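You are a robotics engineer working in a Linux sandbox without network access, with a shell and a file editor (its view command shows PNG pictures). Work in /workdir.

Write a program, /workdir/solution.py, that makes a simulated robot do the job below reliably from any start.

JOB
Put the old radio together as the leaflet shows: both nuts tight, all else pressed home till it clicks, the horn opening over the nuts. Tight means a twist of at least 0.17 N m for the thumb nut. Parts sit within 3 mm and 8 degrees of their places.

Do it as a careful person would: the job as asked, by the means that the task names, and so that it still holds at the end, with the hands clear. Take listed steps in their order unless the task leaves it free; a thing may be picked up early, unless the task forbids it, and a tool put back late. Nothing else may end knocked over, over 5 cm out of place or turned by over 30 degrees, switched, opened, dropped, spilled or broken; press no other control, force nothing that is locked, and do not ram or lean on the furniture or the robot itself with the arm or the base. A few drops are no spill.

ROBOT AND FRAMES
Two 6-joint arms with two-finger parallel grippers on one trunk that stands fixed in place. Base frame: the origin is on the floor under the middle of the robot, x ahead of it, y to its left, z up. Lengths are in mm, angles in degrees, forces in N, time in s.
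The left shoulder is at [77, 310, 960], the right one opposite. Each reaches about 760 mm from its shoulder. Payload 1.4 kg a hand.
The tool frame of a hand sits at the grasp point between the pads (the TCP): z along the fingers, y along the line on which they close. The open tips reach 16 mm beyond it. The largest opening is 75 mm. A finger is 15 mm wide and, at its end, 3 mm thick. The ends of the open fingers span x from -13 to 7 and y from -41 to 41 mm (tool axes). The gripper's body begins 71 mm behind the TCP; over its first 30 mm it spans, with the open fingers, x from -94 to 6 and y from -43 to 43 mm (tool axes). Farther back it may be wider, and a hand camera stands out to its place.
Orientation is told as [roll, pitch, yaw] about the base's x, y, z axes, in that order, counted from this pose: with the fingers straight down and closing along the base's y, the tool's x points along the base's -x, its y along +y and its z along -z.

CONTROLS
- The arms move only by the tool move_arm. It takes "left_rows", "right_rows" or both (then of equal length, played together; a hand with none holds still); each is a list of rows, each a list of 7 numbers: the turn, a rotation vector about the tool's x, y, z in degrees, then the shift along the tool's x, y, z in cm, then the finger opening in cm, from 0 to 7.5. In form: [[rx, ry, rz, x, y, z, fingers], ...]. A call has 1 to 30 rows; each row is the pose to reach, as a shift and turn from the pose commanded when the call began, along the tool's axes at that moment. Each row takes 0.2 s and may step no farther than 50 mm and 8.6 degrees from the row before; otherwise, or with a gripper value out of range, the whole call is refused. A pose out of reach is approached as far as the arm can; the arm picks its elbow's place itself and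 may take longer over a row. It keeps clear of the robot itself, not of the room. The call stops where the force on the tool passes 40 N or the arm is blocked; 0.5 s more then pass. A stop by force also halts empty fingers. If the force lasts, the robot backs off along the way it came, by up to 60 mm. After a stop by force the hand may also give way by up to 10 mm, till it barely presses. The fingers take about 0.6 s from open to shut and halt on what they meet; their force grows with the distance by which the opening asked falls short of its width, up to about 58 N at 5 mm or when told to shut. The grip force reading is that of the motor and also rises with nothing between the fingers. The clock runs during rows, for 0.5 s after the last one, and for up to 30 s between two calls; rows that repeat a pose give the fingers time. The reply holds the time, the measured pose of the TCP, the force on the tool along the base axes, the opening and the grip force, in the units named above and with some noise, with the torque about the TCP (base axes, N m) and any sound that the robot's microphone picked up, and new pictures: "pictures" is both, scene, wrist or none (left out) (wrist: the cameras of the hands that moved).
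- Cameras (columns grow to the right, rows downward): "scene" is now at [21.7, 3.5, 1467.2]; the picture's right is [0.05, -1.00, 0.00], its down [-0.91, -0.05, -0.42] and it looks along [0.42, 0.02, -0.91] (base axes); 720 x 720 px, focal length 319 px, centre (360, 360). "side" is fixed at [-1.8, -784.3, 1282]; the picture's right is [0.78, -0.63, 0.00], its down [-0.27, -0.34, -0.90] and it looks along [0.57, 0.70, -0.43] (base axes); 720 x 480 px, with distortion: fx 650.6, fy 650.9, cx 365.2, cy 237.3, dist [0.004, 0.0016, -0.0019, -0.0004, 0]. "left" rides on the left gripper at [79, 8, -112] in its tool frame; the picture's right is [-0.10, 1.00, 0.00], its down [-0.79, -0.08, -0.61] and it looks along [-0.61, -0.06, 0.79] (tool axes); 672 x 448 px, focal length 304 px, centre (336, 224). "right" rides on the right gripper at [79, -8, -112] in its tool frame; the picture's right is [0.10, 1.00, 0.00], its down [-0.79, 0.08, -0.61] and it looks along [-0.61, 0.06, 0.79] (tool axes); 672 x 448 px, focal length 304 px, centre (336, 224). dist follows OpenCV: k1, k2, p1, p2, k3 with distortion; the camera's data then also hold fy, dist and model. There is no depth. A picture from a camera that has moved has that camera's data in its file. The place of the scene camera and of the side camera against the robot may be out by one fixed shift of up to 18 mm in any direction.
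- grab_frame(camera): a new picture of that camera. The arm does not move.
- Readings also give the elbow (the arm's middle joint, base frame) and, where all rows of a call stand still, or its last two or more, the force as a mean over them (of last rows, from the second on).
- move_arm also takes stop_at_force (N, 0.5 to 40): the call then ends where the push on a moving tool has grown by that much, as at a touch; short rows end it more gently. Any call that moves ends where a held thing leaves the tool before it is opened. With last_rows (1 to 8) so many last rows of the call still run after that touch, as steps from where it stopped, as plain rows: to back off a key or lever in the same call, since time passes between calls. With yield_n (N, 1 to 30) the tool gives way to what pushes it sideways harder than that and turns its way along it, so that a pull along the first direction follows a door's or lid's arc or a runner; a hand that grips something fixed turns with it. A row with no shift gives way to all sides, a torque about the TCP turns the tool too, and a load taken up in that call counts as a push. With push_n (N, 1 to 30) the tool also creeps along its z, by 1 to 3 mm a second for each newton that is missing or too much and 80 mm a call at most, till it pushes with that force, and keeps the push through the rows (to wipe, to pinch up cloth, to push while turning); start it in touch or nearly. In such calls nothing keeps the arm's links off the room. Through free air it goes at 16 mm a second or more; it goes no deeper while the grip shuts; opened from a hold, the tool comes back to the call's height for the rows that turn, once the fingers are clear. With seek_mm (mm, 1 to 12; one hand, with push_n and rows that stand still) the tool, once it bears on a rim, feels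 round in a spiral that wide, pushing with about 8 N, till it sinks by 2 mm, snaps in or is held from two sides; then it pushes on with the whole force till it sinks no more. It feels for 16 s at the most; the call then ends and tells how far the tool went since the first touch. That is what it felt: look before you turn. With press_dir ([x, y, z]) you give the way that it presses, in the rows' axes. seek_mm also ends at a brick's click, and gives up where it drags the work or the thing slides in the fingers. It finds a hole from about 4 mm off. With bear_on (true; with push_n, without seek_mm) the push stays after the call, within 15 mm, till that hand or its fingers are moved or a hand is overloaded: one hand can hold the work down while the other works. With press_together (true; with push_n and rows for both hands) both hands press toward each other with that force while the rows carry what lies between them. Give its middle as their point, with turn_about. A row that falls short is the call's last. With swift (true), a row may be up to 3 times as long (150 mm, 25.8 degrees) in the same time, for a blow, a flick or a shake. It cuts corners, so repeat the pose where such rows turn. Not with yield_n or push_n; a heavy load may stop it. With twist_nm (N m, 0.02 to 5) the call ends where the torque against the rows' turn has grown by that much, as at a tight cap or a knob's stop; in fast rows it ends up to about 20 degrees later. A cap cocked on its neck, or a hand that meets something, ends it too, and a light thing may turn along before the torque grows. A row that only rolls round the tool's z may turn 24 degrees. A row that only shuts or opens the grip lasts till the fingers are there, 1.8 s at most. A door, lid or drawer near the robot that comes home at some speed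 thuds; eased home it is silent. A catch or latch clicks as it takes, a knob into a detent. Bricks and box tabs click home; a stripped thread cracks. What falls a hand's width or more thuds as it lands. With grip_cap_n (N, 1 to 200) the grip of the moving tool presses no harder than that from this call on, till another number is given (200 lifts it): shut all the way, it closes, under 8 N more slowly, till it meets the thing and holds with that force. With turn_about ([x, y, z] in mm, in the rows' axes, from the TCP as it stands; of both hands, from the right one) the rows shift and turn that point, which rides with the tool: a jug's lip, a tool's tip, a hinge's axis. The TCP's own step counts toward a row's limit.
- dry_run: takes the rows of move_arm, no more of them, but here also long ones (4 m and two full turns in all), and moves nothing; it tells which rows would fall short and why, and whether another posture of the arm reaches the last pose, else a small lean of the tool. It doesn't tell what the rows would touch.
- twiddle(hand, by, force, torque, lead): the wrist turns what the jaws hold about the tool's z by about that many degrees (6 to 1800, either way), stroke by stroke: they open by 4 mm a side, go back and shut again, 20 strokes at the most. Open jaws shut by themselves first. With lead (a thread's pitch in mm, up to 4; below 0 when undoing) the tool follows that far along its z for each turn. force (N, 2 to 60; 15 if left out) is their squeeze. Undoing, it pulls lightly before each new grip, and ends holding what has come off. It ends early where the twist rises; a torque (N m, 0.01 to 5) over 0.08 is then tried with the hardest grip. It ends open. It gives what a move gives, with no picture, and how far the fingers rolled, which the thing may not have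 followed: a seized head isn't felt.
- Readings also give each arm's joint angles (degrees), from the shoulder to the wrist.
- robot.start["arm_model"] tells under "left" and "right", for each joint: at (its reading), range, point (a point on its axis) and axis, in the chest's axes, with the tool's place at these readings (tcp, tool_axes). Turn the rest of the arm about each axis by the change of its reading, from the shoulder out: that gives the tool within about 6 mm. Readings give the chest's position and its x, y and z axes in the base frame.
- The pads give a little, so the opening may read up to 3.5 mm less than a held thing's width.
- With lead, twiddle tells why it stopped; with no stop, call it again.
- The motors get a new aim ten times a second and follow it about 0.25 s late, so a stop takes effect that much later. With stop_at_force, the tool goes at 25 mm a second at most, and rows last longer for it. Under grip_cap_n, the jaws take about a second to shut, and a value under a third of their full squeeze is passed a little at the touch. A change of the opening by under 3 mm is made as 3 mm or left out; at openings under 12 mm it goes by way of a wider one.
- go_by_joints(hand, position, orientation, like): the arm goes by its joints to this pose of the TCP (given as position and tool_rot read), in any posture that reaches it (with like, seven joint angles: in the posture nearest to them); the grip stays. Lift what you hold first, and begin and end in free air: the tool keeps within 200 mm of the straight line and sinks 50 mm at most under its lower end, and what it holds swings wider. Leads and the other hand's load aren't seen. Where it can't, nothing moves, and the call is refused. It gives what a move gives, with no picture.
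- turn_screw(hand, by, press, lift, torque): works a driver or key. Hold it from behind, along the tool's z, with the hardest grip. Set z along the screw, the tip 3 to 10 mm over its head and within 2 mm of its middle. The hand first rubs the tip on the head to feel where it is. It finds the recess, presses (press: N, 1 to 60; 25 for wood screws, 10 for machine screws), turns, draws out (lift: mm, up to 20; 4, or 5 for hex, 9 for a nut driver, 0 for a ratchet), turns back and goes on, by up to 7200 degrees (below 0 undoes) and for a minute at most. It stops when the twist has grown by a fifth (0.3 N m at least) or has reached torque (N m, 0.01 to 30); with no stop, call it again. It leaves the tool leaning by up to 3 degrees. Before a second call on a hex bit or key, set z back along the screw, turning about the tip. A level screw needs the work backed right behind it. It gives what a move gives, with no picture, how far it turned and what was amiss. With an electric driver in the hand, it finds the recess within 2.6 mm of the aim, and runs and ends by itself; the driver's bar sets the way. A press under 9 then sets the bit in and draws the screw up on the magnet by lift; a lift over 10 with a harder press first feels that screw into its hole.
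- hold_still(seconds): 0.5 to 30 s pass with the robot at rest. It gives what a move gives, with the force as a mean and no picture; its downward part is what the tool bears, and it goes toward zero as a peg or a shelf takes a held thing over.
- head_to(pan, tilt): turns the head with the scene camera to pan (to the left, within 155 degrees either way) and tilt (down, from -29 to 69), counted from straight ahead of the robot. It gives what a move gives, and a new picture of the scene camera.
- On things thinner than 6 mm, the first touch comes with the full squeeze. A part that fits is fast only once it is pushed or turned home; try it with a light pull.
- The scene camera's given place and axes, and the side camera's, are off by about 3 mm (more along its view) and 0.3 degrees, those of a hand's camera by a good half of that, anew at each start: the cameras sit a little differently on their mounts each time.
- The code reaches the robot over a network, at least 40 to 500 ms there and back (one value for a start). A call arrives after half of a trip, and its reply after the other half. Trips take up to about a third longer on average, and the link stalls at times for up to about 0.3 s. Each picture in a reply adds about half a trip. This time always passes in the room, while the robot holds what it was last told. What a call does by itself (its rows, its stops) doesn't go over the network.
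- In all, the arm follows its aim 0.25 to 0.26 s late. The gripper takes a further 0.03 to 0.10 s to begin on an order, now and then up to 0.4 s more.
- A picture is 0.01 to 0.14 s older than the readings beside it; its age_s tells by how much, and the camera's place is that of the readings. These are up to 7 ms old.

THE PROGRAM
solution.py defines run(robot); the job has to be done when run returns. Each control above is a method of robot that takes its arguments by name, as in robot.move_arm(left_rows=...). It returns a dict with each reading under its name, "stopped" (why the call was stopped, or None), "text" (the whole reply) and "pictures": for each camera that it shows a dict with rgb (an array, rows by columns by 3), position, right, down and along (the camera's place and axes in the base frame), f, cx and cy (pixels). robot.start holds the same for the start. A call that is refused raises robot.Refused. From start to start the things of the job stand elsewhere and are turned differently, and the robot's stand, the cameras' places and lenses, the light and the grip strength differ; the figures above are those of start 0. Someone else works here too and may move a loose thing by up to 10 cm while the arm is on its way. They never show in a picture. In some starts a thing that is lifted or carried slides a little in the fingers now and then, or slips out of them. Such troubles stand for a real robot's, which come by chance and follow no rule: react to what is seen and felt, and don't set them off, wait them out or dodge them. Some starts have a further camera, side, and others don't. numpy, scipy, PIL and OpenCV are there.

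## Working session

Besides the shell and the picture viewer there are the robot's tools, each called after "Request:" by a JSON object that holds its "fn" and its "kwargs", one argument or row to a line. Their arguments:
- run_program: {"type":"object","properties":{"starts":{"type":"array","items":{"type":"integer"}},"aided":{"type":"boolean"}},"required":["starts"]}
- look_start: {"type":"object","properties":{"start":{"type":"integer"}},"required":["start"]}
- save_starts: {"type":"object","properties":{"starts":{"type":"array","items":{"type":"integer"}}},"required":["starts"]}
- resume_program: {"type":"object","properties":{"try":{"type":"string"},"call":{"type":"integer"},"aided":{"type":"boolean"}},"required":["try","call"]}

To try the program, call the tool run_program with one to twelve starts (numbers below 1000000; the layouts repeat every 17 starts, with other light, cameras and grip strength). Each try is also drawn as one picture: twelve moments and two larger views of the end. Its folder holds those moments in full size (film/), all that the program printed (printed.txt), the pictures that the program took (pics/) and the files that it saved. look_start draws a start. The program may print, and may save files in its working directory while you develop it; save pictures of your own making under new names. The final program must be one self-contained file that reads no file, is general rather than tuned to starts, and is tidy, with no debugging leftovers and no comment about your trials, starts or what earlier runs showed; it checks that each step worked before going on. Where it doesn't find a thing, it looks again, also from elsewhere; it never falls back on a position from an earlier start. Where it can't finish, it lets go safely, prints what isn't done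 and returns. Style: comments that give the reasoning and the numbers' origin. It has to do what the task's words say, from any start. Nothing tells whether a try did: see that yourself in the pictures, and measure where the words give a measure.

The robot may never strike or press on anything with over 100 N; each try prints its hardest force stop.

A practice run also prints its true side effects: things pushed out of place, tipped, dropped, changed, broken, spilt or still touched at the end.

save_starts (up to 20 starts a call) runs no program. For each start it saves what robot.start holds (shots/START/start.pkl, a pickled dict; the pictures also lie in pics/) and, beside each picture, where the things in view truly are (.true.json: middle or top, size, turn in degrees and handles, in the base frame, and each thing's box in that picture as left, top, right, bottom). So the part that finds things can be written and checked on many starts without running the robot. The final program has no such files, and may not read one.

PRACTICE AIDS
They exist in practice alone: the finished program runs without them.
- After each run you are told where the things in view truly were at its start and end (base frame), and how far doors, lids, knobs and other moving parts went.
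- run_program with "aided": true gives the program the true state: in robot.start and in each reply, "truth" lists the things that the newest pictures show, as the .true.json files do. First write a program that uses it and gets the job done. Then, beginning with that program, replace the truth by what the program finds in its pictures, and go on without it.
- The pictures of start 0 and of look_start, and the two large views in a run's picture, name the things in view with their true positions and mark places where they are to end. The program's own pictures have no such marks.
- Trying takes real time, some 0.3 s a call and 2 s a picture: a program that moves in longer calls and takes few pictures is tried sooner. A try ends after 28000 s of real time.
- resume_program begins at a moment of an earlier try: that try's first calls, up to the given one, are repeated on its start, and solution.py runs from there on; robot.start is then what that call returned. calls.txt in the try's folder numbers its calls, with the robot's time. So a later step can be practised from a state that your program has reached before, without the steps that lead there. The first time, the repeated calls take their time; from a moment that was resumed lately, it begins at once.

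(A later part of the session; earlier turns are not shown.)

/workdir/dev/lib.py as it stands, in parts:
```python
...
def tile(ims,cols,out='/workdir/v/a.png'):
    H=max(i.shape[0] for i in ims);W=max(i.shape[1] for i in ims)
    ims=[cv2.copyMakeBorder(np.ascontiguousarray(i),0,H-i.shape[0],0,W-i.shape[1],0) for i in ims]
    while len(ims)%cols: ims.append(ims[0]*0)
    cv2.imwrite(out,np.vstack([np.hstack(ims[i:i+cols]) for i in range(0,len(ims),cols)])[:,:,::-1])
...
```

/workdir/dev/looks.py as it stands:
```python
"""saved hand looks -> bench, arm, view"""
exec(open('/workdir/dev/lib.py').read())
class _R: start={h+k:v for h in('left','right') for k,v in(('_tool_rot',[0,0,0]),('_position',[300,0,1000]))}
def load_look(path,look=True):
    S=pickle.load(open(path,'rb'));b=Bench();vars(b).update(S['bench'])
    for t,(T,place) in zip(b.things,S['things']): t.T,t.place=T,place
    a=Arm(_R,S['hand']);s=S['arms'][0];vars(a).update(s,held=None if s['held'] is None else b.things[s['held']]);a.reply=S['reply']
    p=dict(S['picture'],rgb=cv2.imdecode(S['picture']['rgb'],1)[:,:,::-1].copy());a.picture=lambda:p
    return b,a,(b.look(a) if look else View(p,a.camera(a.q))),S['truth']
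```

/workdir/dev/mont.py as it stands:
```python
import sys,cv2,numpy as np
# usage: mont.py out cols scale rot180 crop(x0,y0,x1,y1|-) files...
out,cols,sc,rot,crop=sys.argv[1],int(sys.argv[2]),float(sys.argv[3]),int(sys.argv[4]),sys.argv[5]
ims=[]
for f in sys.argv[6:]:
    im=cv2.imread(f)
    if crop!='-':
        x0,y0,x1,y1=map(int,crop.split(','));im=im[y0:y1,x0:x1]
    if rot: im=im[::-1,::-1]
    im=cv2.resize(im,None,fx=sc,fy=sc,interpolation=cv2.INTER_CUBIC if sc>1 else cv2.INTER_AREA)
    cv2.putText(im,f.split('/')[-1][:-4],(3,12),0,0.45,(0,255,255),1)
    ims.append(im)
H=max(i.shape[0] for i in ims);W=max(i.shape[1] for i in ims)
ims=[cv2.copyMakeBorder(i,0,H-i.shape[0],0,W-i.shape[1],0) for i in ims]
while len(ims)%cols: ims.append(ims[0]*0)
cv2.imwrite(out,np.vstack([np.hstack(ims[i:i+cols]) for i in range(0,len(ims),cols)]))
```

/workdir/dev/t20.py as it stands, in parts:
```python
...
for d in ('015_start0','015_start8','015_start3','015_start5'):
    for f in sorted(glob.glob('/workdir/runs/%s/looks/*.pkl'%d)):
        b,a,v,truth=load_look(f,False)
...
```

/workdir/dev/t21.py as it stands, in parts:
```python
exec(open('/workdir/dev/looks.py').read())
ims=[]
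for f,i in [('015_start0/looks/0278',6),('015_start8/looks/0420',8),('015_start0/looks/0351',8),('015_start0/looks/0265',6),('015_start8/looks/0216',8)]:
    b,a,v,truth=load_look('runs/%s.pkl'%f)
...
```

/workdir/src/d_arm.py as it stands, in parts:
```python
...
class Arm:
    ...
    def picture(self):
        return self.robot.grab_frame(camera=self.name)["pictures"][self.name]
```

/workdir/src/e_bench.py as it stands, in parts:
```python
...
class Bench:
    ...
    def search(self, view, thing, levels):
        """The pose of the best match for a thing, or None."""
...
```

View /workdir/v/a.png

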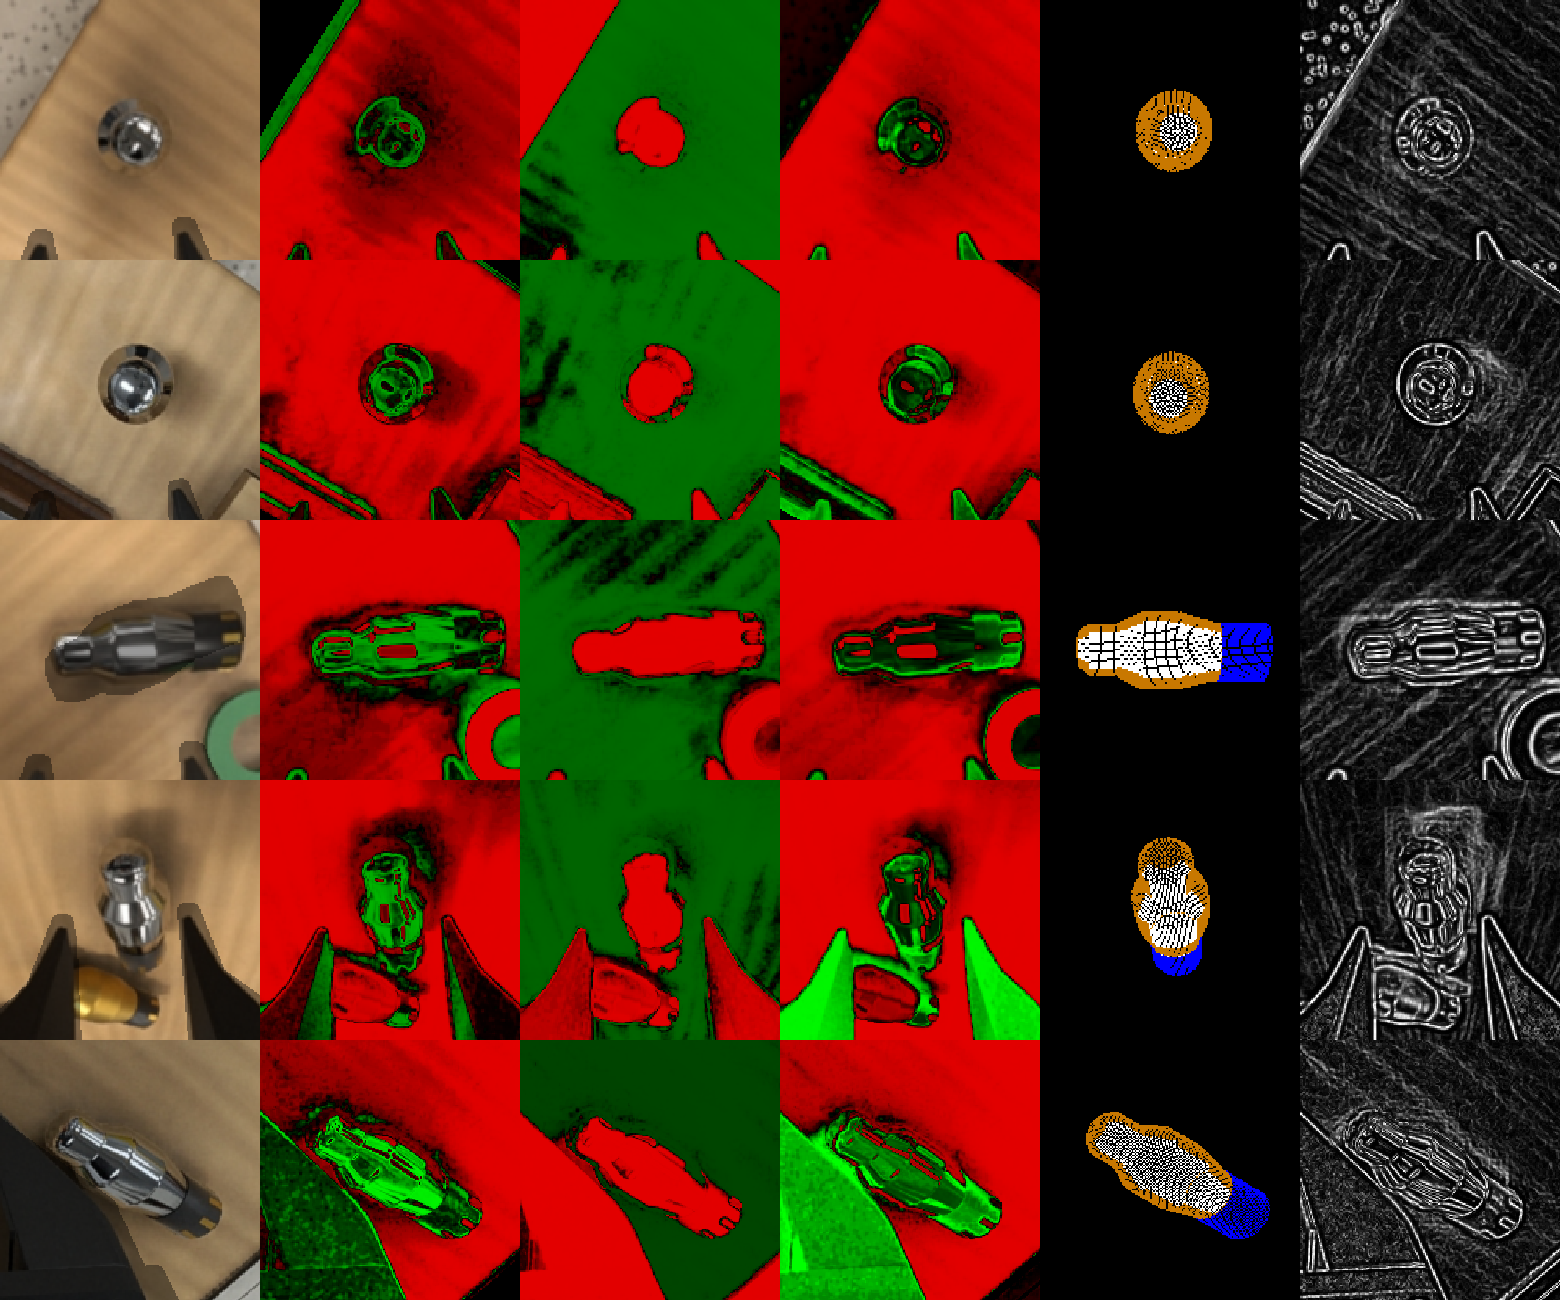

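```bash
cd /workdir; for s in 3 5; do echo == $s; grep -A200 "STATE bitten1" runs/015_start$s/log.txt | grep "stroke\|nut seen\|STOPPED" | cut -c1-230 | sed 's/turn \[[^]]*\]//' ; done
```

```text
== 3
 336.3     push ('stroke', 0, 'twist 0.12', 'grip 14', 22.8) -> [-2.6  2.4  7.8]  F [-7.8, -1.3, -5.1] T [0.09, -0.08, 0.03] lag [-0.2 -0.7  0.9 -1.1 -1.2  0.6] 
 337.5      nut seen [-3.   2.7  9.5] truth [([492.0, -108.0, 824.0], 113.0, 0)]
 353.5     push ('stroke', 1, 'twist 0.18', 'grip 14', 22.8) -> [-1.2  1.1  9.2]  F [7.5, 4.1, -1.5] T [0.03, 0.0, 0.07] lag [-0.2 -0.6  1.  -1.  -0.8  0.9] 
 354.6      nut seen [-3.   2.1  8.8] truth [([492.0, -108.0, 824.0], -67.0, 0)]
 370.1     push ('stroke', 2, 'twist 0.19', 'grip 13', 22.8) -> [-1.6  1.4  9.1]  F [5.3, 3.6, 0.0] T [0.06, -0.03, 0.07] lag [-0.2 -0.7  1.  -1.1 -0.8  0.9] 
 371.3      nut seen [-3.2  2.3  8.5] truth [([492.0, -108.0, 823.0], 114.0, 0)]
 388.0     push ('stroke', 3, 'twist 0.13', 'grip 14', 22.8) -> [-1.1  0.8  8.6]  F [7.1, 3.4, -0.1] T [-0.08, 0.17, 0.04] lag [-0.3  0.2 -0.6  0.3 -0.4  0.5] 
 389.3      nut seen [-2.2  1.9  7. ] truth [([492.0, -108.0, 823.0], -67.0, 0)]
 404.6     push ('stroke', 4, 'twist 0.14', 'grip 13', 22.8) -> [-1.3  1.1  7.4]  F [2.1, 1.9, -3.5] T [0.0, -0.11, 0.05] lag [-0.1 -0.6  0.6 -0.7 -0.9  0.7] 
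 406.3      nut seen [-2.4  1.9  6.7] truth [([492.0, -108.0, 822.0], 112.0, 0)]
 422.4     push ('stroke', 5, 'twist 0.15', 'grip 14', 22.8) -> [-1.5  1.9  7.8]  F [6.1, 2.9, -1.6] T [0.01, 0.08, 0.08] lag [-0.3 -0.2  0.1 -0.3 -0.7  0.7] 
 423.6      nut seen [-2.2  1.6  5.9] truth [([492.0, -108.0, 822.0], -67.0, 0)]
 440.7     push ('stroke', 6, 'twist 0.14', 'grip 13', 22.8) -> [-1.5  0.9  6.6]  F [-8.7, -2.9, -3.5] T [0.08, -0.14, 0.04] lag [-0.2 -0.2  0.  -0.3 -0.7  0.6] 
 442.1      nut seen [-2.2  1.9  5.6] truth [([492.0, -108.0, 821.0], 113.0, 0)]
 462.3     push ('stroke', 7, 'twist 0.11', 'grip 15', 22.8) -> [-1.8  1.7  5.1]  F [6.3, 3.9, 0.5] T [-0.06, 0.19, 0.03] lag [-0.1 -0.1 -0.3  0.  -1.2  0.4] 
 463.9      nut seen [-2.7  2.2  5.6] truth [([492.0, -108.0, 821.0], -68.0, 0)]
 482.3     push ('stroke', 8, 'twist 0.19', 'grip 15', 22.8) -> [-1.   0.8  5.1]  F [4.9, 3.1, -1.8] T [0.11, -0.12, 0.09] lag [-0.2 -0.5  0.6 -0.6 -0.5  0.9] 
 483.6      nut seen [-2.   1.6  4.3] truth [([492.0, -108.0, 820.0], 113.0, 0)]
 507.3     push ('stroke', 9, 'twist 0.16', 'grip 15', 22.8) -> [-1.3  1.   4.8]  F [5.8, 3.4, 0.4] T [0.08, 0.02, 0.03] lag [-0.1 -0.6  0.8 -0.8 -1.   0.8] 
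 509.1      nut seen [-2.   1.8  3.9] truth [([492.0, -108.0, 820.0], -67.0, 0)]
 531.7     push ('stroke', 10, 'twist 0.16', 'grip 14', 22.8) -> [-1.9  1.8  3.8]  F [6.2, 4.1, 0.6] T [-0.04, 0.09, 0.05] lag [-0.1 -0.3  0.1 -0.3 -1.3  0.7] 
 533.2      nut seen [-2.1  1.9  3.6] truth [([492.0, -108.0, 819.0], 113.0, 0)]
 551.7   call 153 STOPPED stopped in row 14 (right hand): the held thing left the tool; the commanded pose is now the measured one
 551.7     push ('stroke', 11, 'twist -0.00', 'grip 0', 0.0) -> [14.1 -6.6  4.5]  F [1.1, 0.4, 0.1] T [-0.01, -0.08, 0.0] lag [0. 0. 0. 0. 0. 0.] 
 553.3      nut seen [13.7 -8.   0.4] truth [([492.0, -108.0, 819.0], 58.0, 0)]
 570.2   call 158 STOPPED stopped in row 10 (right hand): the held thing left the tool; the commanded pose is now the measured one
 570.2     push ('stroke', 12, 'twist -0.00', 'grip 38', 0.0) -> [15.1  7.3  4. ]  F [4.1, 2.8, 0.2] T [-0.04, -0.04, 0.01] lag [0. 0. 0. 0. 0. 0.] 
 571.7      nut seen [13.1  6.9 -7. ] truth [([492.0, -108.0, 819.0], 60.0, 0)]
== 5
 350.3     push ('stroke', 0, 'twist 0.11', 'grip 14', 22.7) -> [-2.   1.   8.3]  F [5.6, 2.1, -1.0] T [-0.02, 0.03, 0.09] lag [-0.1 -0.4  0.3 -0.4 -0.3  0.5] 
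 352.3      nut seen [-1.9  1.3  8.2] truth [([492.0, -177.0, 824.0], 158.0, 0)]
 371.8     push ('stroke', 1, 'twist 0.17', 'grip 14', 22.7) -> [-2.1  1.4  9.3]  F [7.2, 1.5, -1.8] T [0.05, -0.02, 0.06] lag [-0.3 -0.2  0.3 -0.4  0.1  0.5] 
 373.3      nut seen [-1.7  1.3  7.7] truth [([492.0, -177.0, 823.0], -22.0, 0)]
 391.4     push ('stroke', 2, 'twist 0.13', 'grip 13', 22.6) -> [-0.6  0.1  9.4]  F [2.2, 1.6, 0.2] T [0.06, -0.16, 0.03] lag [-0.  -0.5  0.9 -0.7 -0.   0.6] 
 392.7      nut seen [-1.7  1.2  7. ] truth [([492.0, -177.0, 823.0], 158.0, 0)]
 411.0     push ('stroke', 3, 'twist 0.18', 'grip 15', 22.7) -> [-1.7  1.   7.3]  F [3.0, 0.5, -3.6] T [0.06, -0.03, 0.09] lag [-0.1 -0.5  0.5 -0.4 -0.2  0.7] 
 412.4      nut seen [-1.7  1.2  6.7] truth [([492.0, -177.0, 822.0], -22.0, 0)]
 431.2     push ('stroke', 4, 'twist 0.17', 'grip 14', 22.6) -> [-1.2  1.   8.1]  F [7.2, 0.4, 0.8] T [0.02, 0.03, 0.03] lag [-0.2 -0.6  1.  -0.9  0.1  0.5] 
 432.5      nut seen [-1.7  1.1  6.1] truth [([492.0, -177.0, 822.0], 158.0, 0)]
 452.5     push ('stroke', 5, 'twist 0.18', 'grip 14', 22.6) -> [-1.8  1.1  6.3]  F [-9.6, -1.5, -2.2] T [0.11, -0.1, 0.06] lag [-0.2 -0.7  0.9 -0.8  0.1  0.5] 
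 454.5      nut seen [-1.7  1.1  5.5] truth [([492.0, -177.0, 821.0], -22.0, 0)]
 474.2     push ('stroke', 6, 'twist 0.14', 'grip 14', 22.6) -> [-1.2  1.   5.9]  F [9.3, 1.9, -1.9] T [-0.03, 0.13, 0.03] lag [-0.1 -0.3  0.3 -0.1 -0.1  0.5] 
 475.8      nut seen [-1.5  1.1  4.8] truth [([492.0, -177.0, 821.0], 158.0, 0)]
 497.2     push ('stroke', 7, 'twist 0.12', 'grip 13', 22.6) -> [-1.3  0.5  6.4]  F [5.5, 1.7, -0.2] T [0.01, -0.05, 0.08] lag [-0.1 -0.5  0.8 -0.8  0.1  0.4] 
 498.7      nut seen [-1.7  1.   4.4] truth [([492.0, -177.0, 820.0], -22.0, 0)]
 521.3     push ('stroke', 8, 'twist 0.16', 'grip 13', 22.7) -> [-1.8  1.1  5.2]  F [5.0, 1.3, -0.2] T [0.06, -0.07, 0.05] lag [-0.2 -0.8  1.1 -1.   0.1  0.4] 
 523.4      nut seen [-1.9  1.   4. ] truth [([492.0, -177.0, 820.0], 158.0, 0)]
 545.2     push ('stroke', 9, 'twist 0.10', 'grip 14', 22.7) -> [-2.1  0.6  4.2]  F [-9.6, -1.1, -4.4] T [0.04, -0.12, 0.06] lag [ 0.  -0.3  0.1 -0.2 -0.3  0.5] 
 547.1      nut seen [-1.8  1.1  3.6] truth [([492.0, -177.0, 819.0], -22.0, 0)]
 570.9     push ('stroke', 10, 'twist 0.20', 'grip 14', 22.6) -> [-1.2  0.3  3.7]  F [0.8, 0.4, 0.4] T [0.1, -0.02, 0.08] lag [-0.1 -0.6  0.7 -0.5  0.   0.8] 
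 572.4      nut seen [-1.7  1.   3. ] truth [([492.0, -177.0, 819.0], 159.0, 0)]
 594.7   call 154 STOPPED stopped in row 13 (right hand): the held thing left the tool; the commanded pose is now the measured one
 594.7     push ('stroke', 11, 'twist -0.00', 'grip 9', 0.0) -> [16.9  1.4  3.7]  F [1.0, -0.2, 0.2] T [-0.02, -0.04, 0.0] lag [0. 0. 0. 0. 0. 0.] 
 596.3      nut seen [14.  -0.3 -5.3] truth [([492.0, -177.0, 819.0], 135.0, 0)]
```

```bash
cd /workdir; for s in 0 8; do echo == $s; sed -n '/STEP 1 /,/RESULT 1 /p' runs/015_start$s/log.txt | grep "lined up\|push\|nut seen\|STOPPED\|dip\|seated" | cut -c1-250 | sed 's/turn \[[^]]*\]//; s/^ *[0-9.]* *//' ; done
```

```text
== 0
lined up: tilt 20 eye [ -21.  -113.5  110.8] gap 22.9
dip [0. 0.] -> [ 0.2 -1.8 -3.2]  F [-5.2, -0.9, -0.2] T [-0.06, -0.18, 0.01] lag [-0.   0.1  0.5 -0.5  0.5  0. ] 
dip [1.7 0. ] -> [ 1.6  0.2 -1.7]  F [-1.7, 0.8, 0.8] T [-0.02, 0.04, -0.03] lag [ 0.  -0.3  1.7 -1.5  0.3 -0. ] 
dip [-1.7  0. ] -> [ 0.7 -1.4 -3. ]  F [-0.6, -0.1, 0.3] T [-0.04, -0.03, -0.02] lag [-0.1 -0.   0.8 -0.4  0.3  0.1] 
dip [0.9 1.5] -> [-0.4  1.2 -1.6]  F [-0.1, 0.5, 1.4] T [0.01, 0.03, -0.02] lag [-0.2  0.2  0.8 -0.7  0.5 -0.2] 
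lined up: tilt 19 eye [ -19.6 -111.9  115.7] gap 22.3
dip [-0.9 -1.5] -> [ 0.7 -1.1 -3.2]  F [6.4, 1.9, 4.4] T [-0.13, 0.01, 0.0] lag [-0.   0.4 -0.   0.1 -0.  -0.4] 
dip [-0.8  1.5] -> [-1.8  0.4 -2.4]  F [6.2, 1.9, 4.6] T [-0.1, 0.05, 0.0] lag [-0.   1.  -1.   0.8 -0.1 -0.3] 
dip [ 0.9 -1.5] -> [ 1.8  0.5 -2.5]  F [7.7, 2.7, 6.0] T [-0.09, 0.05, -0.06] lag [-0.1  0.5 -0.   0.1 -0.1 -0.5] 
dip [0. 0.] -> [ 0.  -0.5 -3.3]  F [0.1, 0.5, 0.5] T [0.05, 0.01, 0.0] lag [-0.   0.2 -0.1  0.1  0.1 -0.1] 
push (6,) -> [-0.4 -1.2  5.4]  F [-0.6, -0.4, 5.0] T [-0.01, -0.07, -0.02] lag [ 0.1  0.3  0.4  0.3 -0.3  0.1] 
seated #49 0.83 [ 547.6 -131.9  825.4] z [0.0, -0.01, 1.0]
nut seen [ 0.2 -1.2  6.8] truth [([543.0, -128.0, 825.0], -126.0, 0)]
push ('turned', np.float64(160.0)) -> [-0.1  3.   5.3]  F [-7.8, -4.9, 3.2] T [0.1, 0.44, 0.08] lag [-0.1  1.  -1.   0.9 -0.5  0.9] 
seated #51 0.85 [ 547.6 -126.9  826. ] z [0.01, 0.01, 1.0]
nut seen [-0.   2.6  7.1] truth [([543.0, -128.0, 824.0], 74.0, 0)]
push ('pulled', np.float64(2.243611014969815)) -> [0.8 3.6 7.5]  F [9.1, 2.8, -1.6] T [-0.01, 0.02, 0.04] lag [ 0.   0.3 -1.2  1.5  0.2  0.9] 
push ('stroke', 0, 'twist 0.12', 'grip 11', 24.1) -> [1.5 1.7 5.9]  F [8.2, 2.6, 2.4] T [0.07, 0.03, 0.05] lag [-0.1  0.2 -0.2  0.7 -0.2  0.4] 
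seated #53 0.74 [ 549.2 -128.1  826.6] z [0.0, 0.01, 1.0]
nut seen [-0.1  2.2  6.5] truth [([543.0, -128.0, 824.0], -79.0, 0)]
push ('stroke', 1, 'twist 0.20', 'grip 11', 24.1) -> [4.6 0.7 6.5]  F [-18.1, -8.0, -1.0] T [0.4, -1.0, -0.08] lag [-0.1 -0.2  0.7  0.7  0.5  0.8] 
seated #55 0.87 [ 552.4 -129.3  824.4] z [0.0, 0.01, 1.0]
nut seen [0.4 1.1 5. ] truth [([547.0, -129.0, 824.0], 103.0, 0)]
push ('stroke', 2, 'twist 0.16', 'grip 14', 22.9) -> [3.9 1.2 4.3]  F [-9.4, -5.3, -0.5] T [0.02, -0.05, 0.04] lag [-0.   0.5 -0.9  1.7  0.1  0.4] 
seated #57 0.94 [ 551.6 -129.3  824.8] z [0.01, 0.01, 1.0]
nut seen [-0.1  1.7  5.3] truth [([547.0, -129.0, 823.0], -60.0, 0)]
push ('stroke', 3, 'twist 0.02', 'grip 12', 24.3) -> [3.7 3.1 4. ]  F [-9.1, -2.9, -0.3] T [-0.01, -0.1, 0.04] lag [-0.1 -0.1  0.2  1.  -0.4 -0.1] 
seated #59 0.82 [ 551.6 -128.4  824.4] z [0.01, 0.01, 1.0]
nut seen [-0.1  2.2  5.4] truth [([547.0, -129.0, 823.0], 143.0, 0)]
push ('stroke', 4, 'twist 0.23', 'grip 15', 22.9) -> [4.4 2.3 4.9]  F [5.9, 2.2, 1.4] T [-0.05, 0.1, 0.06] lag [ 0.1  0.9 -1.5  2.2 -0.3  0.7] 
seated #61 0.83 [ 552.3 -128.6  825.1] z [0.0, 0.0, 1.0]
nut seen [0.  2.8 5.1] truth [([548.0, -129.0, 822.0], -18.0, 0)]
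push ('stroke', 5, 'twist 0.25', 'grip 13', 24.4) -> [6.5 3.6 5.4]  F [-24.8, -10.9, 0.5] T [0.62, -1.72, -0.09] lag [-0.1 -0.8  1.9  0.5 -0.   1.1] 
seated #65 0.86 [ 554.1 -127.6  825.2] z [0.0, 0.01, 1.0]
nut seen [0.1 2.1 4. ] truth [([548.0, -129.0, 822.0], -175.0, 0)]
== 8
lined up: tilt 19 eye [ -24.1 -110.5  113.5] gap 23.4
dip [0. 0.] -> [ 0.5 -0.7 -3. ]  F [-0.1, -0.6, 0.9] T [-0.06, 0.03, -0.05] lag [-0.1  0.   0.7 -0.5  0.5 -0.2] 
dip [1.7 0. ] -> [ 0.5 -0.2 -3.8]  F [1.1, 0.4, 2.4] T [0.0, -0.04, 0.02] lag [-0.   0.5 -0.5  0.2  0.4 -0.4] 
dip [-1.7  0. ] -> [ 0.  -0.8 -2.7]  F [0.0, 0.9, 1.6] T [0.02, 0.04, 0.01] lag [-0.1  0.5 -0.2  0.4  0.2  0.1] 
dip [0.9 1.5] -> [ 0.5  0.1 -2.3]  F [-1.1, -0.8, 0.8] T [-0.06, 0.01, 0.0] lag [ 0.1  0.6 -0.3  0.2  0.4  0.1] 
lined up: tilt 20 eye [ -22.6 -110.6  115.1] gap 23.1
dip [-0.9 -1.5] -> [-1.4 -2.9 -2.9]  F [3.5, 1.1, 5.5] T [0.01, -0.05, -0.04] lag [-0.   0.6 -0.4 -0.2  0.3 -0.2] 
dip [-0.8  1.5] -> [-3.2 -0.2 -3. ]  F [-2.0, -0.3, 3.0] T [-0.03, 0.01, -0.04] lag [ 0.   0.3  0.1 -0.5 -0.1 -0.1] 
dip [ 0.9 -1.5] -> [ 0.4 -0.6 -4. ]  F [-4.4, -2.0, 2.4] T [-0.04, -0.26, -0.01] lag [-0.   0.4 -0.2 -0.1 -0.1  0.2] 
dip [0. 0.] -> [-0.4 -1.1 -1.2]  F [-1.6, -0.8, 1.5] T [-0.02, 0.03, -0.01] lag [ 0.  -0.2  1.1 -1.1  0.2 -0.2] 
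push (6,) -> [ 0.4 -1.8  5.3]  F [3.9, 3.3, 2.3] T [-0.03, -0.17, -0.01] lag [ 0.1 -0.2  0.9  0.3 -0.2  0.4] 
seated #49 0.84 [494.7 -78.  832.3] z [-0.0, -0.03, 1.0]
nut seen [ 0.1 -0.8  6.3] truth [([493.0, -78.0, 825.0], -121.0, 0)]
push ('turned', np.float64(145.0)) -> [-1.5  1.9  6. ]  F [8.2, 5.3, 6.2] T [0.05, 0.35, 0.05] lag [ 0.1 -0.8  2.2 -1.  -1.   0.7] 
seated #51 0.85 [492.1 -73.4 833.7] z [0.01, 0.0, 1.0]
nut seen [-1.2  2.7  8.2] truth [([493.0, -78.0, 825.0], 92.0, 0)]
push ('pulled', np.float64(1.4757110931950592)) -> [-0.   2.7  7.5]  F [11.5, 5.9, -1.0] T [-0.07, 0.18, 0.03] lag [ 0.  -1.2  1.5 -0.2  0.  -0.1] 
push ('stroke', 0, 'twist 0.17', 'grip 10', 24.1) -> [-5.1  0.3  9.1]  F [7.9, 5.9, 4.0] T [0.08, 0.07, 0.07] lag [-0.  -0.1  0.7 -1.1 -0.8  1.1] 
seated #53 0.91 [488.5 -75.5 831.4] z [0.03, 0.01, 1.0]
nut seen [-1.2  2.6  8.2] truth [([493.0, -78.0, 824.0], 10.0, 0)]
push ('stroke', 1, 'twist 0.05', 'grip 12', 24.4) -> [-3.8  1.2  7.4]  F [7.7, 4.2, 6.0] T [0.06, 0.03, 0.04] lag [-0.1  0.2  0.  -0.5 -0.5  0.3] 
seated #55 0.85 [490.  -74.8 830.7] z [0.01, 0.01, 1.0]
nut seen [-0.8  1.9  7.3] truth [([493.0, -78.0, 824.0], -66.0, 0)]
push ('stroke', 2, 'twist 0.03', 'grip 10', 24.1) -> [-4.6  0.2  5.8]  F [7.8, 4.6, 4.3] T [0.05, 0.09, 0.04] lag [-0.1 -0.4  1.1 -1.4 -0.4  0.5] 
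seated #57 0.92 [489.1 -75.  829.7] z [0.01, 0.01, 1.0]
nut seen [-0.6  2.1  7.1] truth [([493.0, -78.0, 824.0], -152.0, 0)]
```

```bash
cd /workdir; for s in 3 8; do echo == $s; python - <<E
import re
t=open('runs/015_start$s/replies.txt').read().split('=== ')[1:]
for b in t:
    h=b.split('\n')[0];n=int(h.split()[0])
    if 62<n<112 and 'move_arm' in h:
        g=re.search(r'right_finger_gap: (.*)',b);f=re.search(r'right_grasp_force: (.*)',b)
        print(h[:80].replace('move_arm ','').replace("'right_rows': ",''),g and g[1],f and f[1],end=' | ')
print()
E
done; sed -n '/=== 153 /,/=== 155 /p' runs/015_start3/replies.txt | head -40; tail -30 runs/015_start3/printed.txt
```

```text
== 3
64 {8} 38.8 0.1 | 65 {5} 38.8 0.1 | 66 {2} 23.4 53.0 | 67 {5} 23.4 53.2 | 69 {19} 23.4 53.0 | 71 {12} 23.4 53.4 | 73 {9} 23.4 53.2 | 75 {8} 23.4 53.1 | 77 {12} 23.4 53.1 | 78 {12} 23.1 52.8 | 79 {14} 23.1 53.3 | 80 {12} 23.1 53.4 | 81 {10} 23.1 53.0 | 83 {11} 23.1 53.0 | 84 {14} 23.1 53.1 | 85 {13} 23.1 53.4 | 86 {10} 22.8 53.4 | 88 {11} 22.8 52.8 | 89 {4} 22.8 53.2 | 91 {27} 22.0 53.2 | 93 {4} 22.0 53.2 | 94 {4} 22.0 53.2 | 95 {2} 31.1 0.1 | 96 {19, 'swift': True} 31.1 0.1 | 97 {2, 'grip_cap_n': 14} 22.8 14.2 | 98 {16, 'swift': True} 22.8 13.8 | 100 {2} 30.8 0.1 | 101 {19, 'swift': True} 30.8 0.0 | 102 {2, 'grip_cap_n': 14} 22.8 14.4 | 103 {16, 'swift': True} 22.8 14.3 | 105 {2} 30.8 0.1 | 106 {19, 'swift': True} 30.8 0.1 | 107 {2, 'grip_cap_n': 14} 22.8 13.5 | 108 {16, 'swift': True} 22.8 13.4 | 110 {2} 30.8 0.1 | 111 {19, 'swift': True} 30.8 0.0 | 
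== 8
63 {2} 23.4 54.7 | 64 {6} 23.4 55.6 | 66 {12} 23.4 54.7 | 68 {9} 23.4 54.5 | 70 {12} 23.4 55.0 | 71 {15} 23.4 54.8 | 72 {15} 23.1 54.4 | 73 {15} 23.1 55.3 | 74 {11} 23.1 55.3 | 76 {12} 23.1 54.9 | 77 {14} 23.1 55.4 | 78 {14} 23.1 54.6 | 79 {10} 23.1 54.6 | 81 {11} 23.1 55.3 | 82 {4} 22.8 54.8 | 84 {23} 22.4 54.8 | 86 {5} 22.4 55.0 | 87 {4} 22.4 55.4 | 88 {2} 31.4 0.1 | 89 {17, 'swift': True} 31.4 0.1 | 90 {2, 'grip_cap_n': 14} 24.1 10.9 | 91 {14, 'swift': True} 24.1 10.2 | 93 {2} 31.0 0.1 | 94 {17, 'swift': True} 31.0 0.1 | 95 {2, 'grip_cap_n': 14} 24.4 11.6 | 96 {14, 'swift': True} 24.4 12.2 | 98 {2} 31.4 0.0 | 99 {17, 'swift': True} 31.4 0.0 | 100 {2, 'grip_cap_n': 14} 24.4 11.4 | 101 {14, 'swift': True} 24.1 10.2 | 103 {2} 31.4 0.1 | 104 {17, 'swift': True} 31.0 0.1 | 105 {2, 'grip_cap_n': 14} 8.2 9.0 | 106 {2, 'grip_cap_n': 200} 31.0 0.1 | 107 {8} 31.4 0.6 | 108 {12} 31.4 0.0 | 110 {8} 31.4 0.0 | 111 {2} 47.2 0.2 | 
=== 153 move_arm {'right_rows': 16, 'swift': True}
t: 356.2
left_position: [207.6, 513.9, 1039.7]
left_tool_rot: [0.0, -10.1, 54.8]
left_ft_force: [-1.0, -1.5, -0.4]
left_wrist_torque: [-0.01, 0.01, 0.0]
left_finger_gap: 74.9
left_grasp_force: 0.1
left_joint angles: [-55.3, -0.8, 0.0, 90.8, 79.9, 90.0, -0.5]
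left_elbow: [68.9, 312.9, 1224.0]
right_position: [508.0, -113.1, 837.8]
right_tool_rot: [0.2, -13.0, -31.2]
right_ft_force: [1.1, 0.4, 0.1]
right_wrist_torque: [-0.01, -0.08, 0.0]
right_finger_gap: 0.0
right_grasp_force: 0.0
right_joint angles: [22.1, 52.2, 0.0, 60.5, 59.3, 100.2, 52.6]
right_elbow: [272.0, -214.0, 1122.0]
right joints allow a turn about the tool's z of: [60.0, -180.0]
chest position: [-0.1, 0.0, 960.1]
chest axes: [[1.0, 0.0, 0.0], [0.0, 1.0, 0.0], [0.0, 0.0, 1.0]]
head pan, tilt: [0.0, 55.9]
stopped in row 14 (right hand): the held thing left the tool; the commanded pose is now the measured one
=== 154 grab_frame {'camera': 'right'}
taken
=== 155 move_arm {'right_rows': 2}
  File "<frozen runpy>", line 88, in _run_code
  File "solution.py", line 2182, in run
    say("RESULT", n, w.mount(thing))
                     ~~~~~~~^^^^^^^
  File "solution.py", line 1946, in mount
    self.fit_in(move)
    ~~~~~~~~~~~^^^^^^
  File "solution.py", line 1923, in fit_in
    self.screw_on(arm, place, rim)
    ~~~~~~~~~~~~~^^^^^^^^^^^^^^^^^
  File "solution.py", line 2150, in screw_on
    arm.follow(np.vstack([high[0], high, high[-1], path[0], path[0]]), swift=True)
    ~~~~~~~~~~^^^^^^^^^^^^^^^^^^^^^^^^^^^^^^^^^^^^^^^^^^^^^^^^^^^^^^^^^^^^^^^^^^^^
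  File "solution.py", line 926, in follow
    if not self.play(commands, **options):
           ~~~~~~~~~^^^^^^^^^^^^^^^^^^^^^
  File "solution.py", line 905, in play
    self.reply = self.robot.move_arm(**{self.name + "_rows": rows.tolist()}, **options)
                 ~~~~~~~~~~~~~~~~~~~^^^^^^^^^^^^^^^^^^^^^^^^^^^^^^^^^^^^^^^^^^^^^^^^^^^
  File "solution.py", line 2054, in call
    r = self.last = getattr(self.robot, name)(**kw)
                    ~~~~~~~~~~~~~~~~~~~~~~~~~^^^^^^
           ~~~~~~~~~~~~^^
Refused: row 1 steps farther than a row can; nothing moved
```

```bash
cd /workdir; python dev/mont.py v/a.png 4 1 0 - runs/015_start8/o/00{49,51,53,55}_* runs/015_start0/o/00{53,55,57,59}_*; python - <<'E'
exec(open('/workdir/dev/looks.py').read())
ims=[]
for d,ns in (('015_start8',None),('015_start3',None)):
    fs=[f for f in sorted(glob.glob('runs/%s/looks/*.pkl'%d)) if 84<int(f[-8:-4])<112][-4:]
    for f in fs:
        b,a,v,truth=load_look(f,False);im=a.picture()['rgb'][::-1,::-1][60:300,216:456]
        im=cv2.resize(im,None,fx=1.7,fy=1.7,interpolation=cv2.INTER_CUBIC);cv2.putText(im,f[5:15]+f[-8:-4]+' %.1f'%a.opening,(2,11),0,.4,(255,255,0));ims.append(im)
tile(ims,4,'/workdir/v/b.png')
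E
```

```text
(no output)
```

View /workdir/v/b.png

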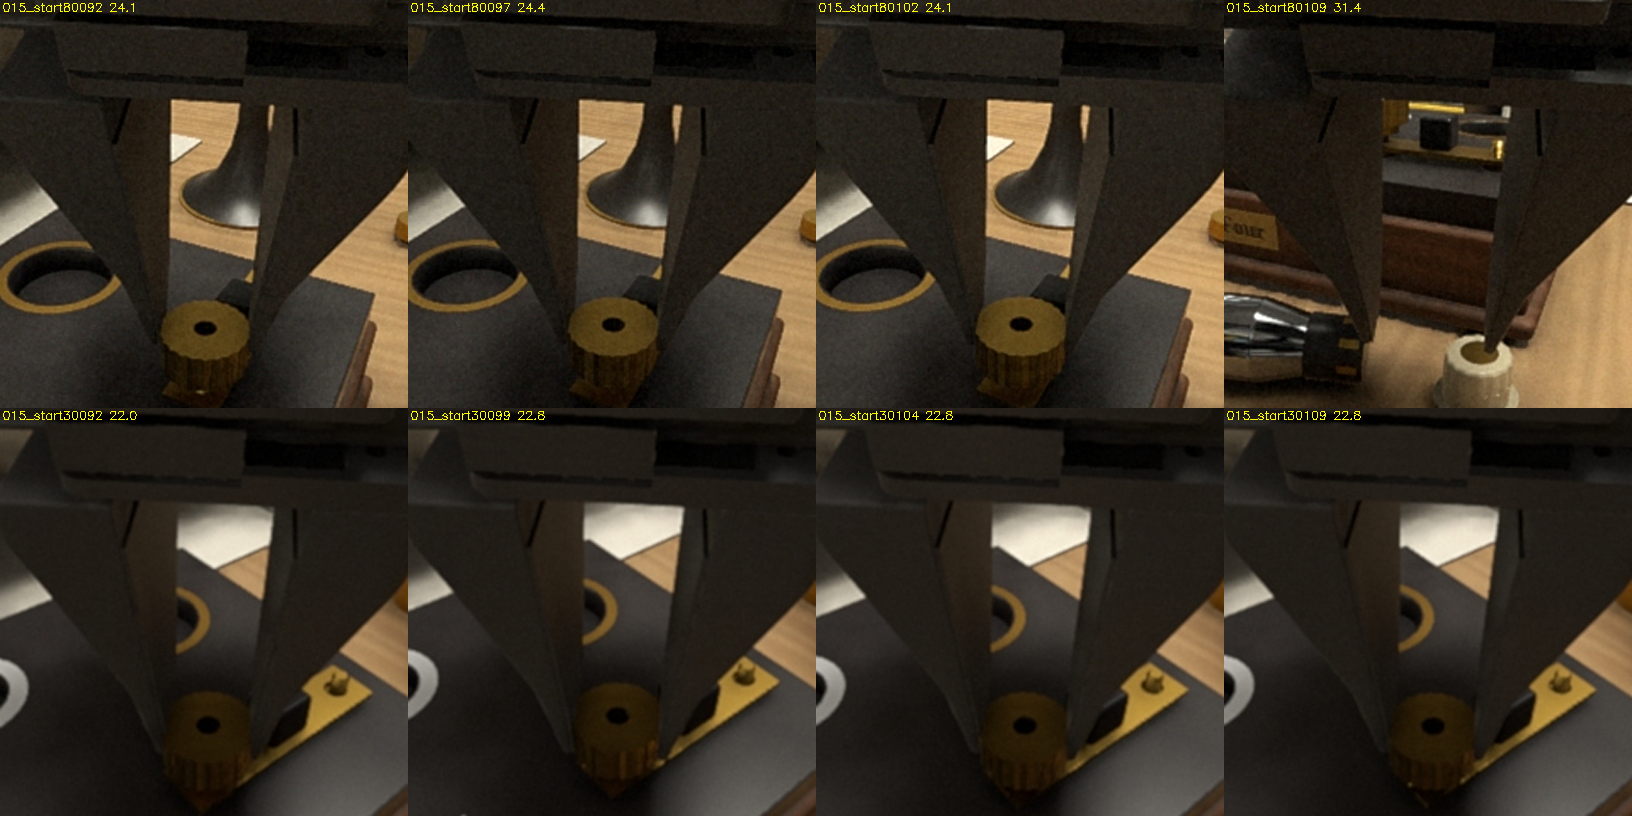

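```bash
cd /workdir; sed -n 722,735p runs/015_start8/log.txt | cut -c1-150; python dev/mont.py v/a.png 4 1 0 - runs/015_start8/o/0{298,299,300,301,302}_* runs/015_start0/o/0{283,292,295}_*;  python dev/mont.py v/b.png 1 1.3 0 - runs/015_start0/o/0284_* runs/015_start8/o/0303_*
```

```text
1734.1 PLAN blue coil L grip 77 at [-12.   0.  20.] z [1.0, -0.0, 0.0] cost 15.4 take 2.2 put 1.4 spare
1741.1    look 473
1741.4    loose #302 0.75 0.88 353.57 [386.1 190.7 758.8] z [-0.5, -0.87, -0.03]
1741.4   take blue coil [-0.6  0.8  2.4] [-0.2  0.2 -0.3]
1743.2   at grip blue coil [-0.5  0.1 -0.3] [-0.1  0.3  0.2]
1744.5   gripped left gap 42.2 blue coil 32
1745.3   SETBACK the fingers did not close on it as they should
1752.7 survey #303 cabinet [536.6  10.8 818.1] [ 0.  -0.   0.9] ['thumb nut']
1759.0    look 481
1759.2    loose #304 0.00 0.00 1.19 [439.7 268.8 753.9] z [-0.0, -0.0, 1.0]
1759.3    loose #305 0.00 0.00 1.52 [438.4 268.1 753.9] z [-0.0, 0.0, 1.0]
1759.4    loose #306 0.00 0.00 2.46 [438.  267.9 752.3] z [-0.03, 0.01, 1.0]
1759.6    loose #307 0.77 0.68 339.14 [386.6 193.7 758.9] z [-0.5, -0.86, -0.02]
1759.6   SETBACK no hand can take it as it lies
```

View /workdir/v/a.png

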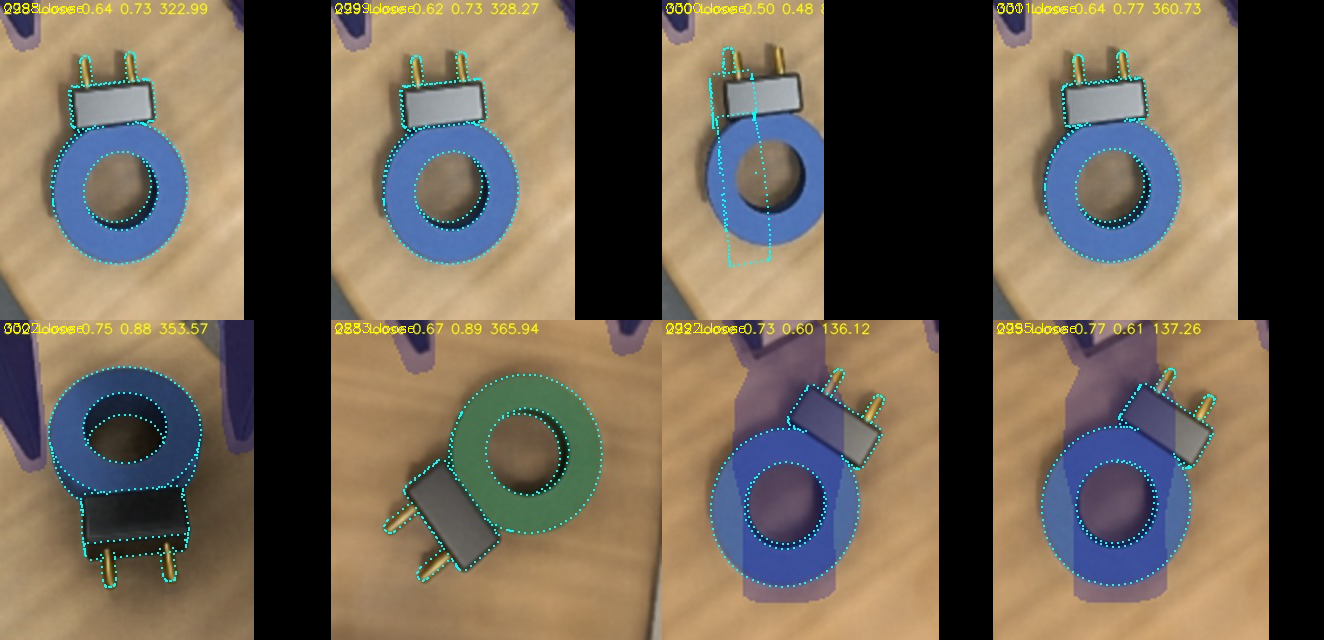

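View /workdir/v/b.png

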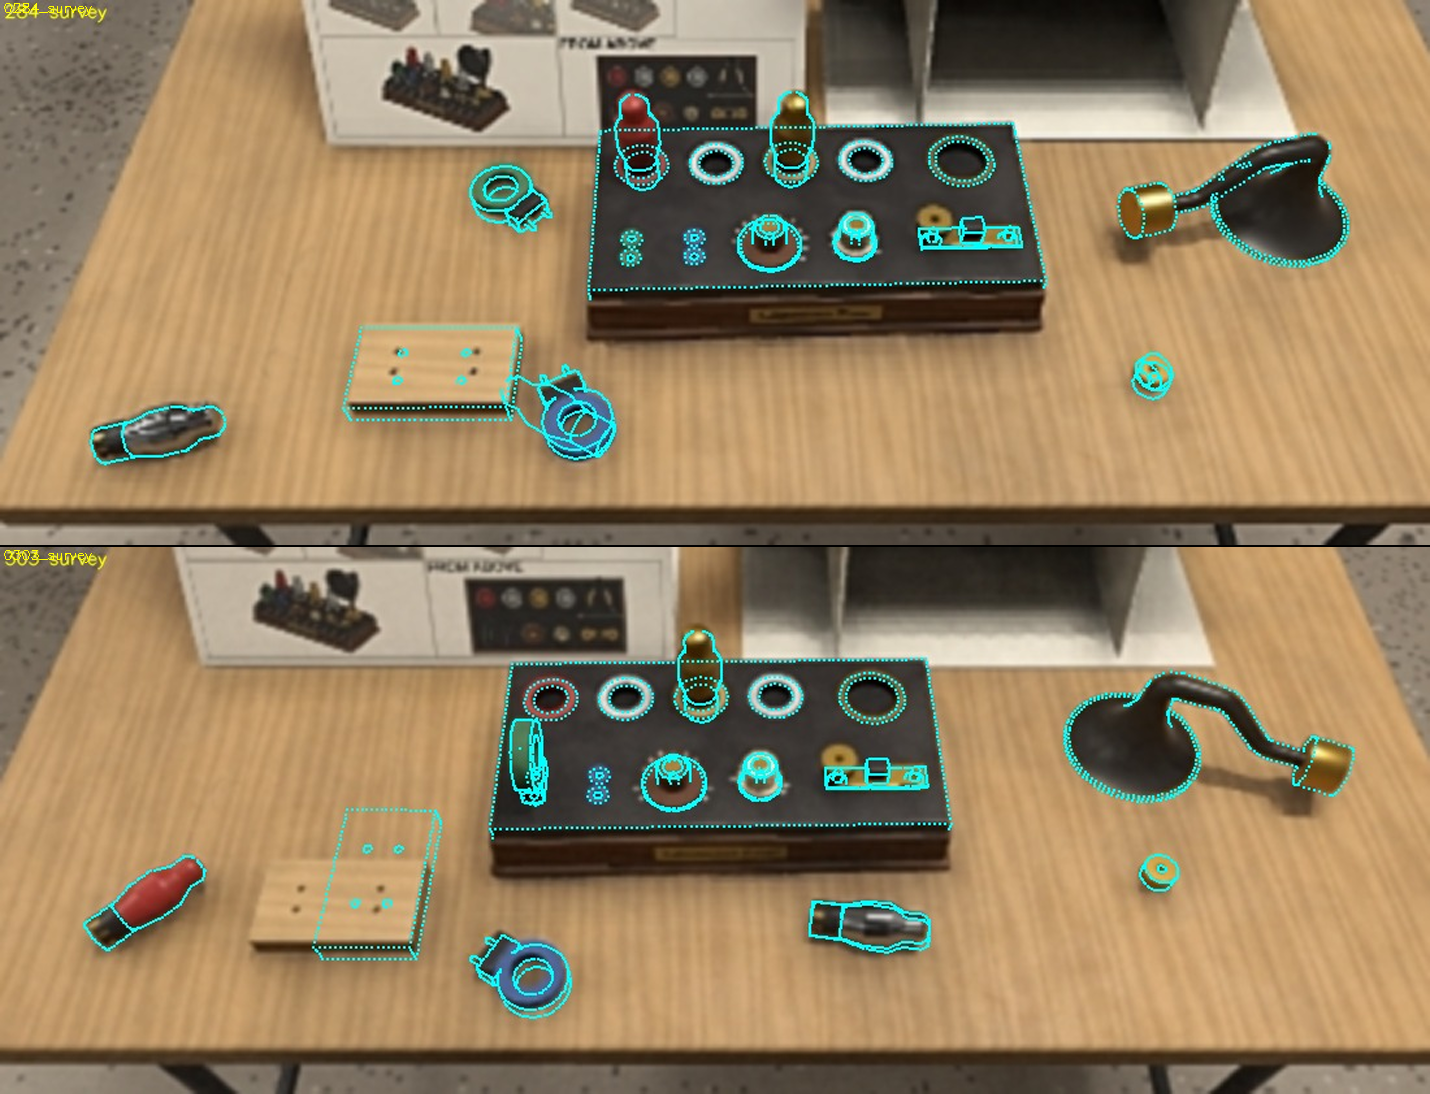

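```bash
cd /workdir; python dev/mont.py v/a.png 4 1 0 - runs/015_start0/o/0{297,303,305,306,314,319,320,333}_* runs/015_start8/o/0{314,320,321,324}_*; cat dev/t17.py; cat dev/t9.py
```

```text
import os;os.environ['OMP_NUM_THREADS']='1';os.environ['OPENBLAS_NUM_THREADS']='1'
exec(open('/workdir/dev/lib.py').read());exec(open('/workdir/dev/replay.py').read());from par import pmap
def TRACE(*a): pass
B=pickle.load(open('dev/benches.pkl','rb'))
def one(d):
    b=Bench();b.cabinet,b.table,b.wall,b.rim,Ts=B[d]
    for th,s in zip(b.things[:11],SEATS): th.place=s
    arms=[Arm(_R,'left'),Arm(_R,'right')]
    for a in arms: a.errors[8]=b.table-740
    P=Planner(b,arms);st=P.at_seat(b.things[11],b.cabinet@SEATS[11]);s=d[-8:]+' %s'%b.cabinet[:2,3].round()
    for w in np.unique(HORN.widths):
        c=np.where(HORN.widths==w,st.costs,np.inf);h,g=np.unravel_index(c.argmin(),c.shape);T=st.T@HORN.grips[g]
        s+=' | w%.0f n%d'%(w,np.isfinite(c).sum())+(' %s c%.1f z%s'%('LR'[h],c.min(),T[:3,2].round(1)) if np.isfinite(c.min()) else '')
    print(s)
pmap(one,list(B))
import os;os.environ['OMP_NUM_THREADS']='1';os.environ['OPENBLAS_NUM_THREADS']='1'
exec(open('/workdir/dev/lib.py').read());exec(open('/workdir/dev/replay.py').read());from par import pmap
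LAST=[]
def TRACE(*a): LAST[:]=a
print({k.name:len(k.grips) for k in PARTS})
B=pickle.load(open('dev/benches.pkl','rb'));TR={d:t for d,p,t in scenes()}
def tilt(T): return angle(T[:3,2],-Z)*(1 if T[2,0]<0 else -1)
ONLY=[int(x) for x in os.environ.get('ONLY','').split()]
def one(d):
    b=Bench();b.cabinet,b.table,b.wall,b.rim,Ts=B[d]
    cab,TT=truth_poses(TR[d]);off=b.cabinet@inv(cab)
    for th,T,T2 in zip(b.things,Ts,TT): th.T=T if th.kind not in (HOLDER,) else off@T2
    arms=[Arm(_R,'left'),Arm(_R,'right')]
    for a in arms: a.errors[8]=b.table-740
    P=Planner(b,arms);s=d[-8:]+' cab %s\n'%b.cabinet[:2,3]
    for n,(th,seat) in enumerate(zip(b.things,SEATS)):
        if not ONLY or n in ONLY:
          s+='  %-12s'%th.kind.name
          for k in range(5):
            t0=time.time();m=None
            for o in P.hindrances(th): m=m or P.next_move(o,0,th)
            m=m or P.next_move(th,0);dt=time.time()-t0
            if m is None:
                s+=' NONE take %.1f fit %.1f'%(P.on_table(th,th.T).costs.min(),P.at_seat(th,b.cabinet@seat).costs.min());break
            G=m.thing.kind.grips[m.grip]
            s+=' [%s%s w%.0f %+.0f>%+.0f c%.1f(%.1f,%.1f)%s %.0fs]'%('' if m.thing is th else m.thing.kind.name+' ',m.arm.name[0].upper(),m.thing.kind.widths[m.grip],tilt(m.start@G),tilt(m.end@G),*LAST[4:7],' STAND' if not m.final and m.end[2,2]>.9 and m.thing.kind.shape.high[2]>50 else '',dt)
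            m.thing.T=m.end
            if m.final: break
          s+='\n'
        th.T=None;th.place=seat
    print(s,end='',flush=True)
pmap(one,[d for d in B if len(sys.argv)==1 or d[-2:] in sys.argv[1:]])
```

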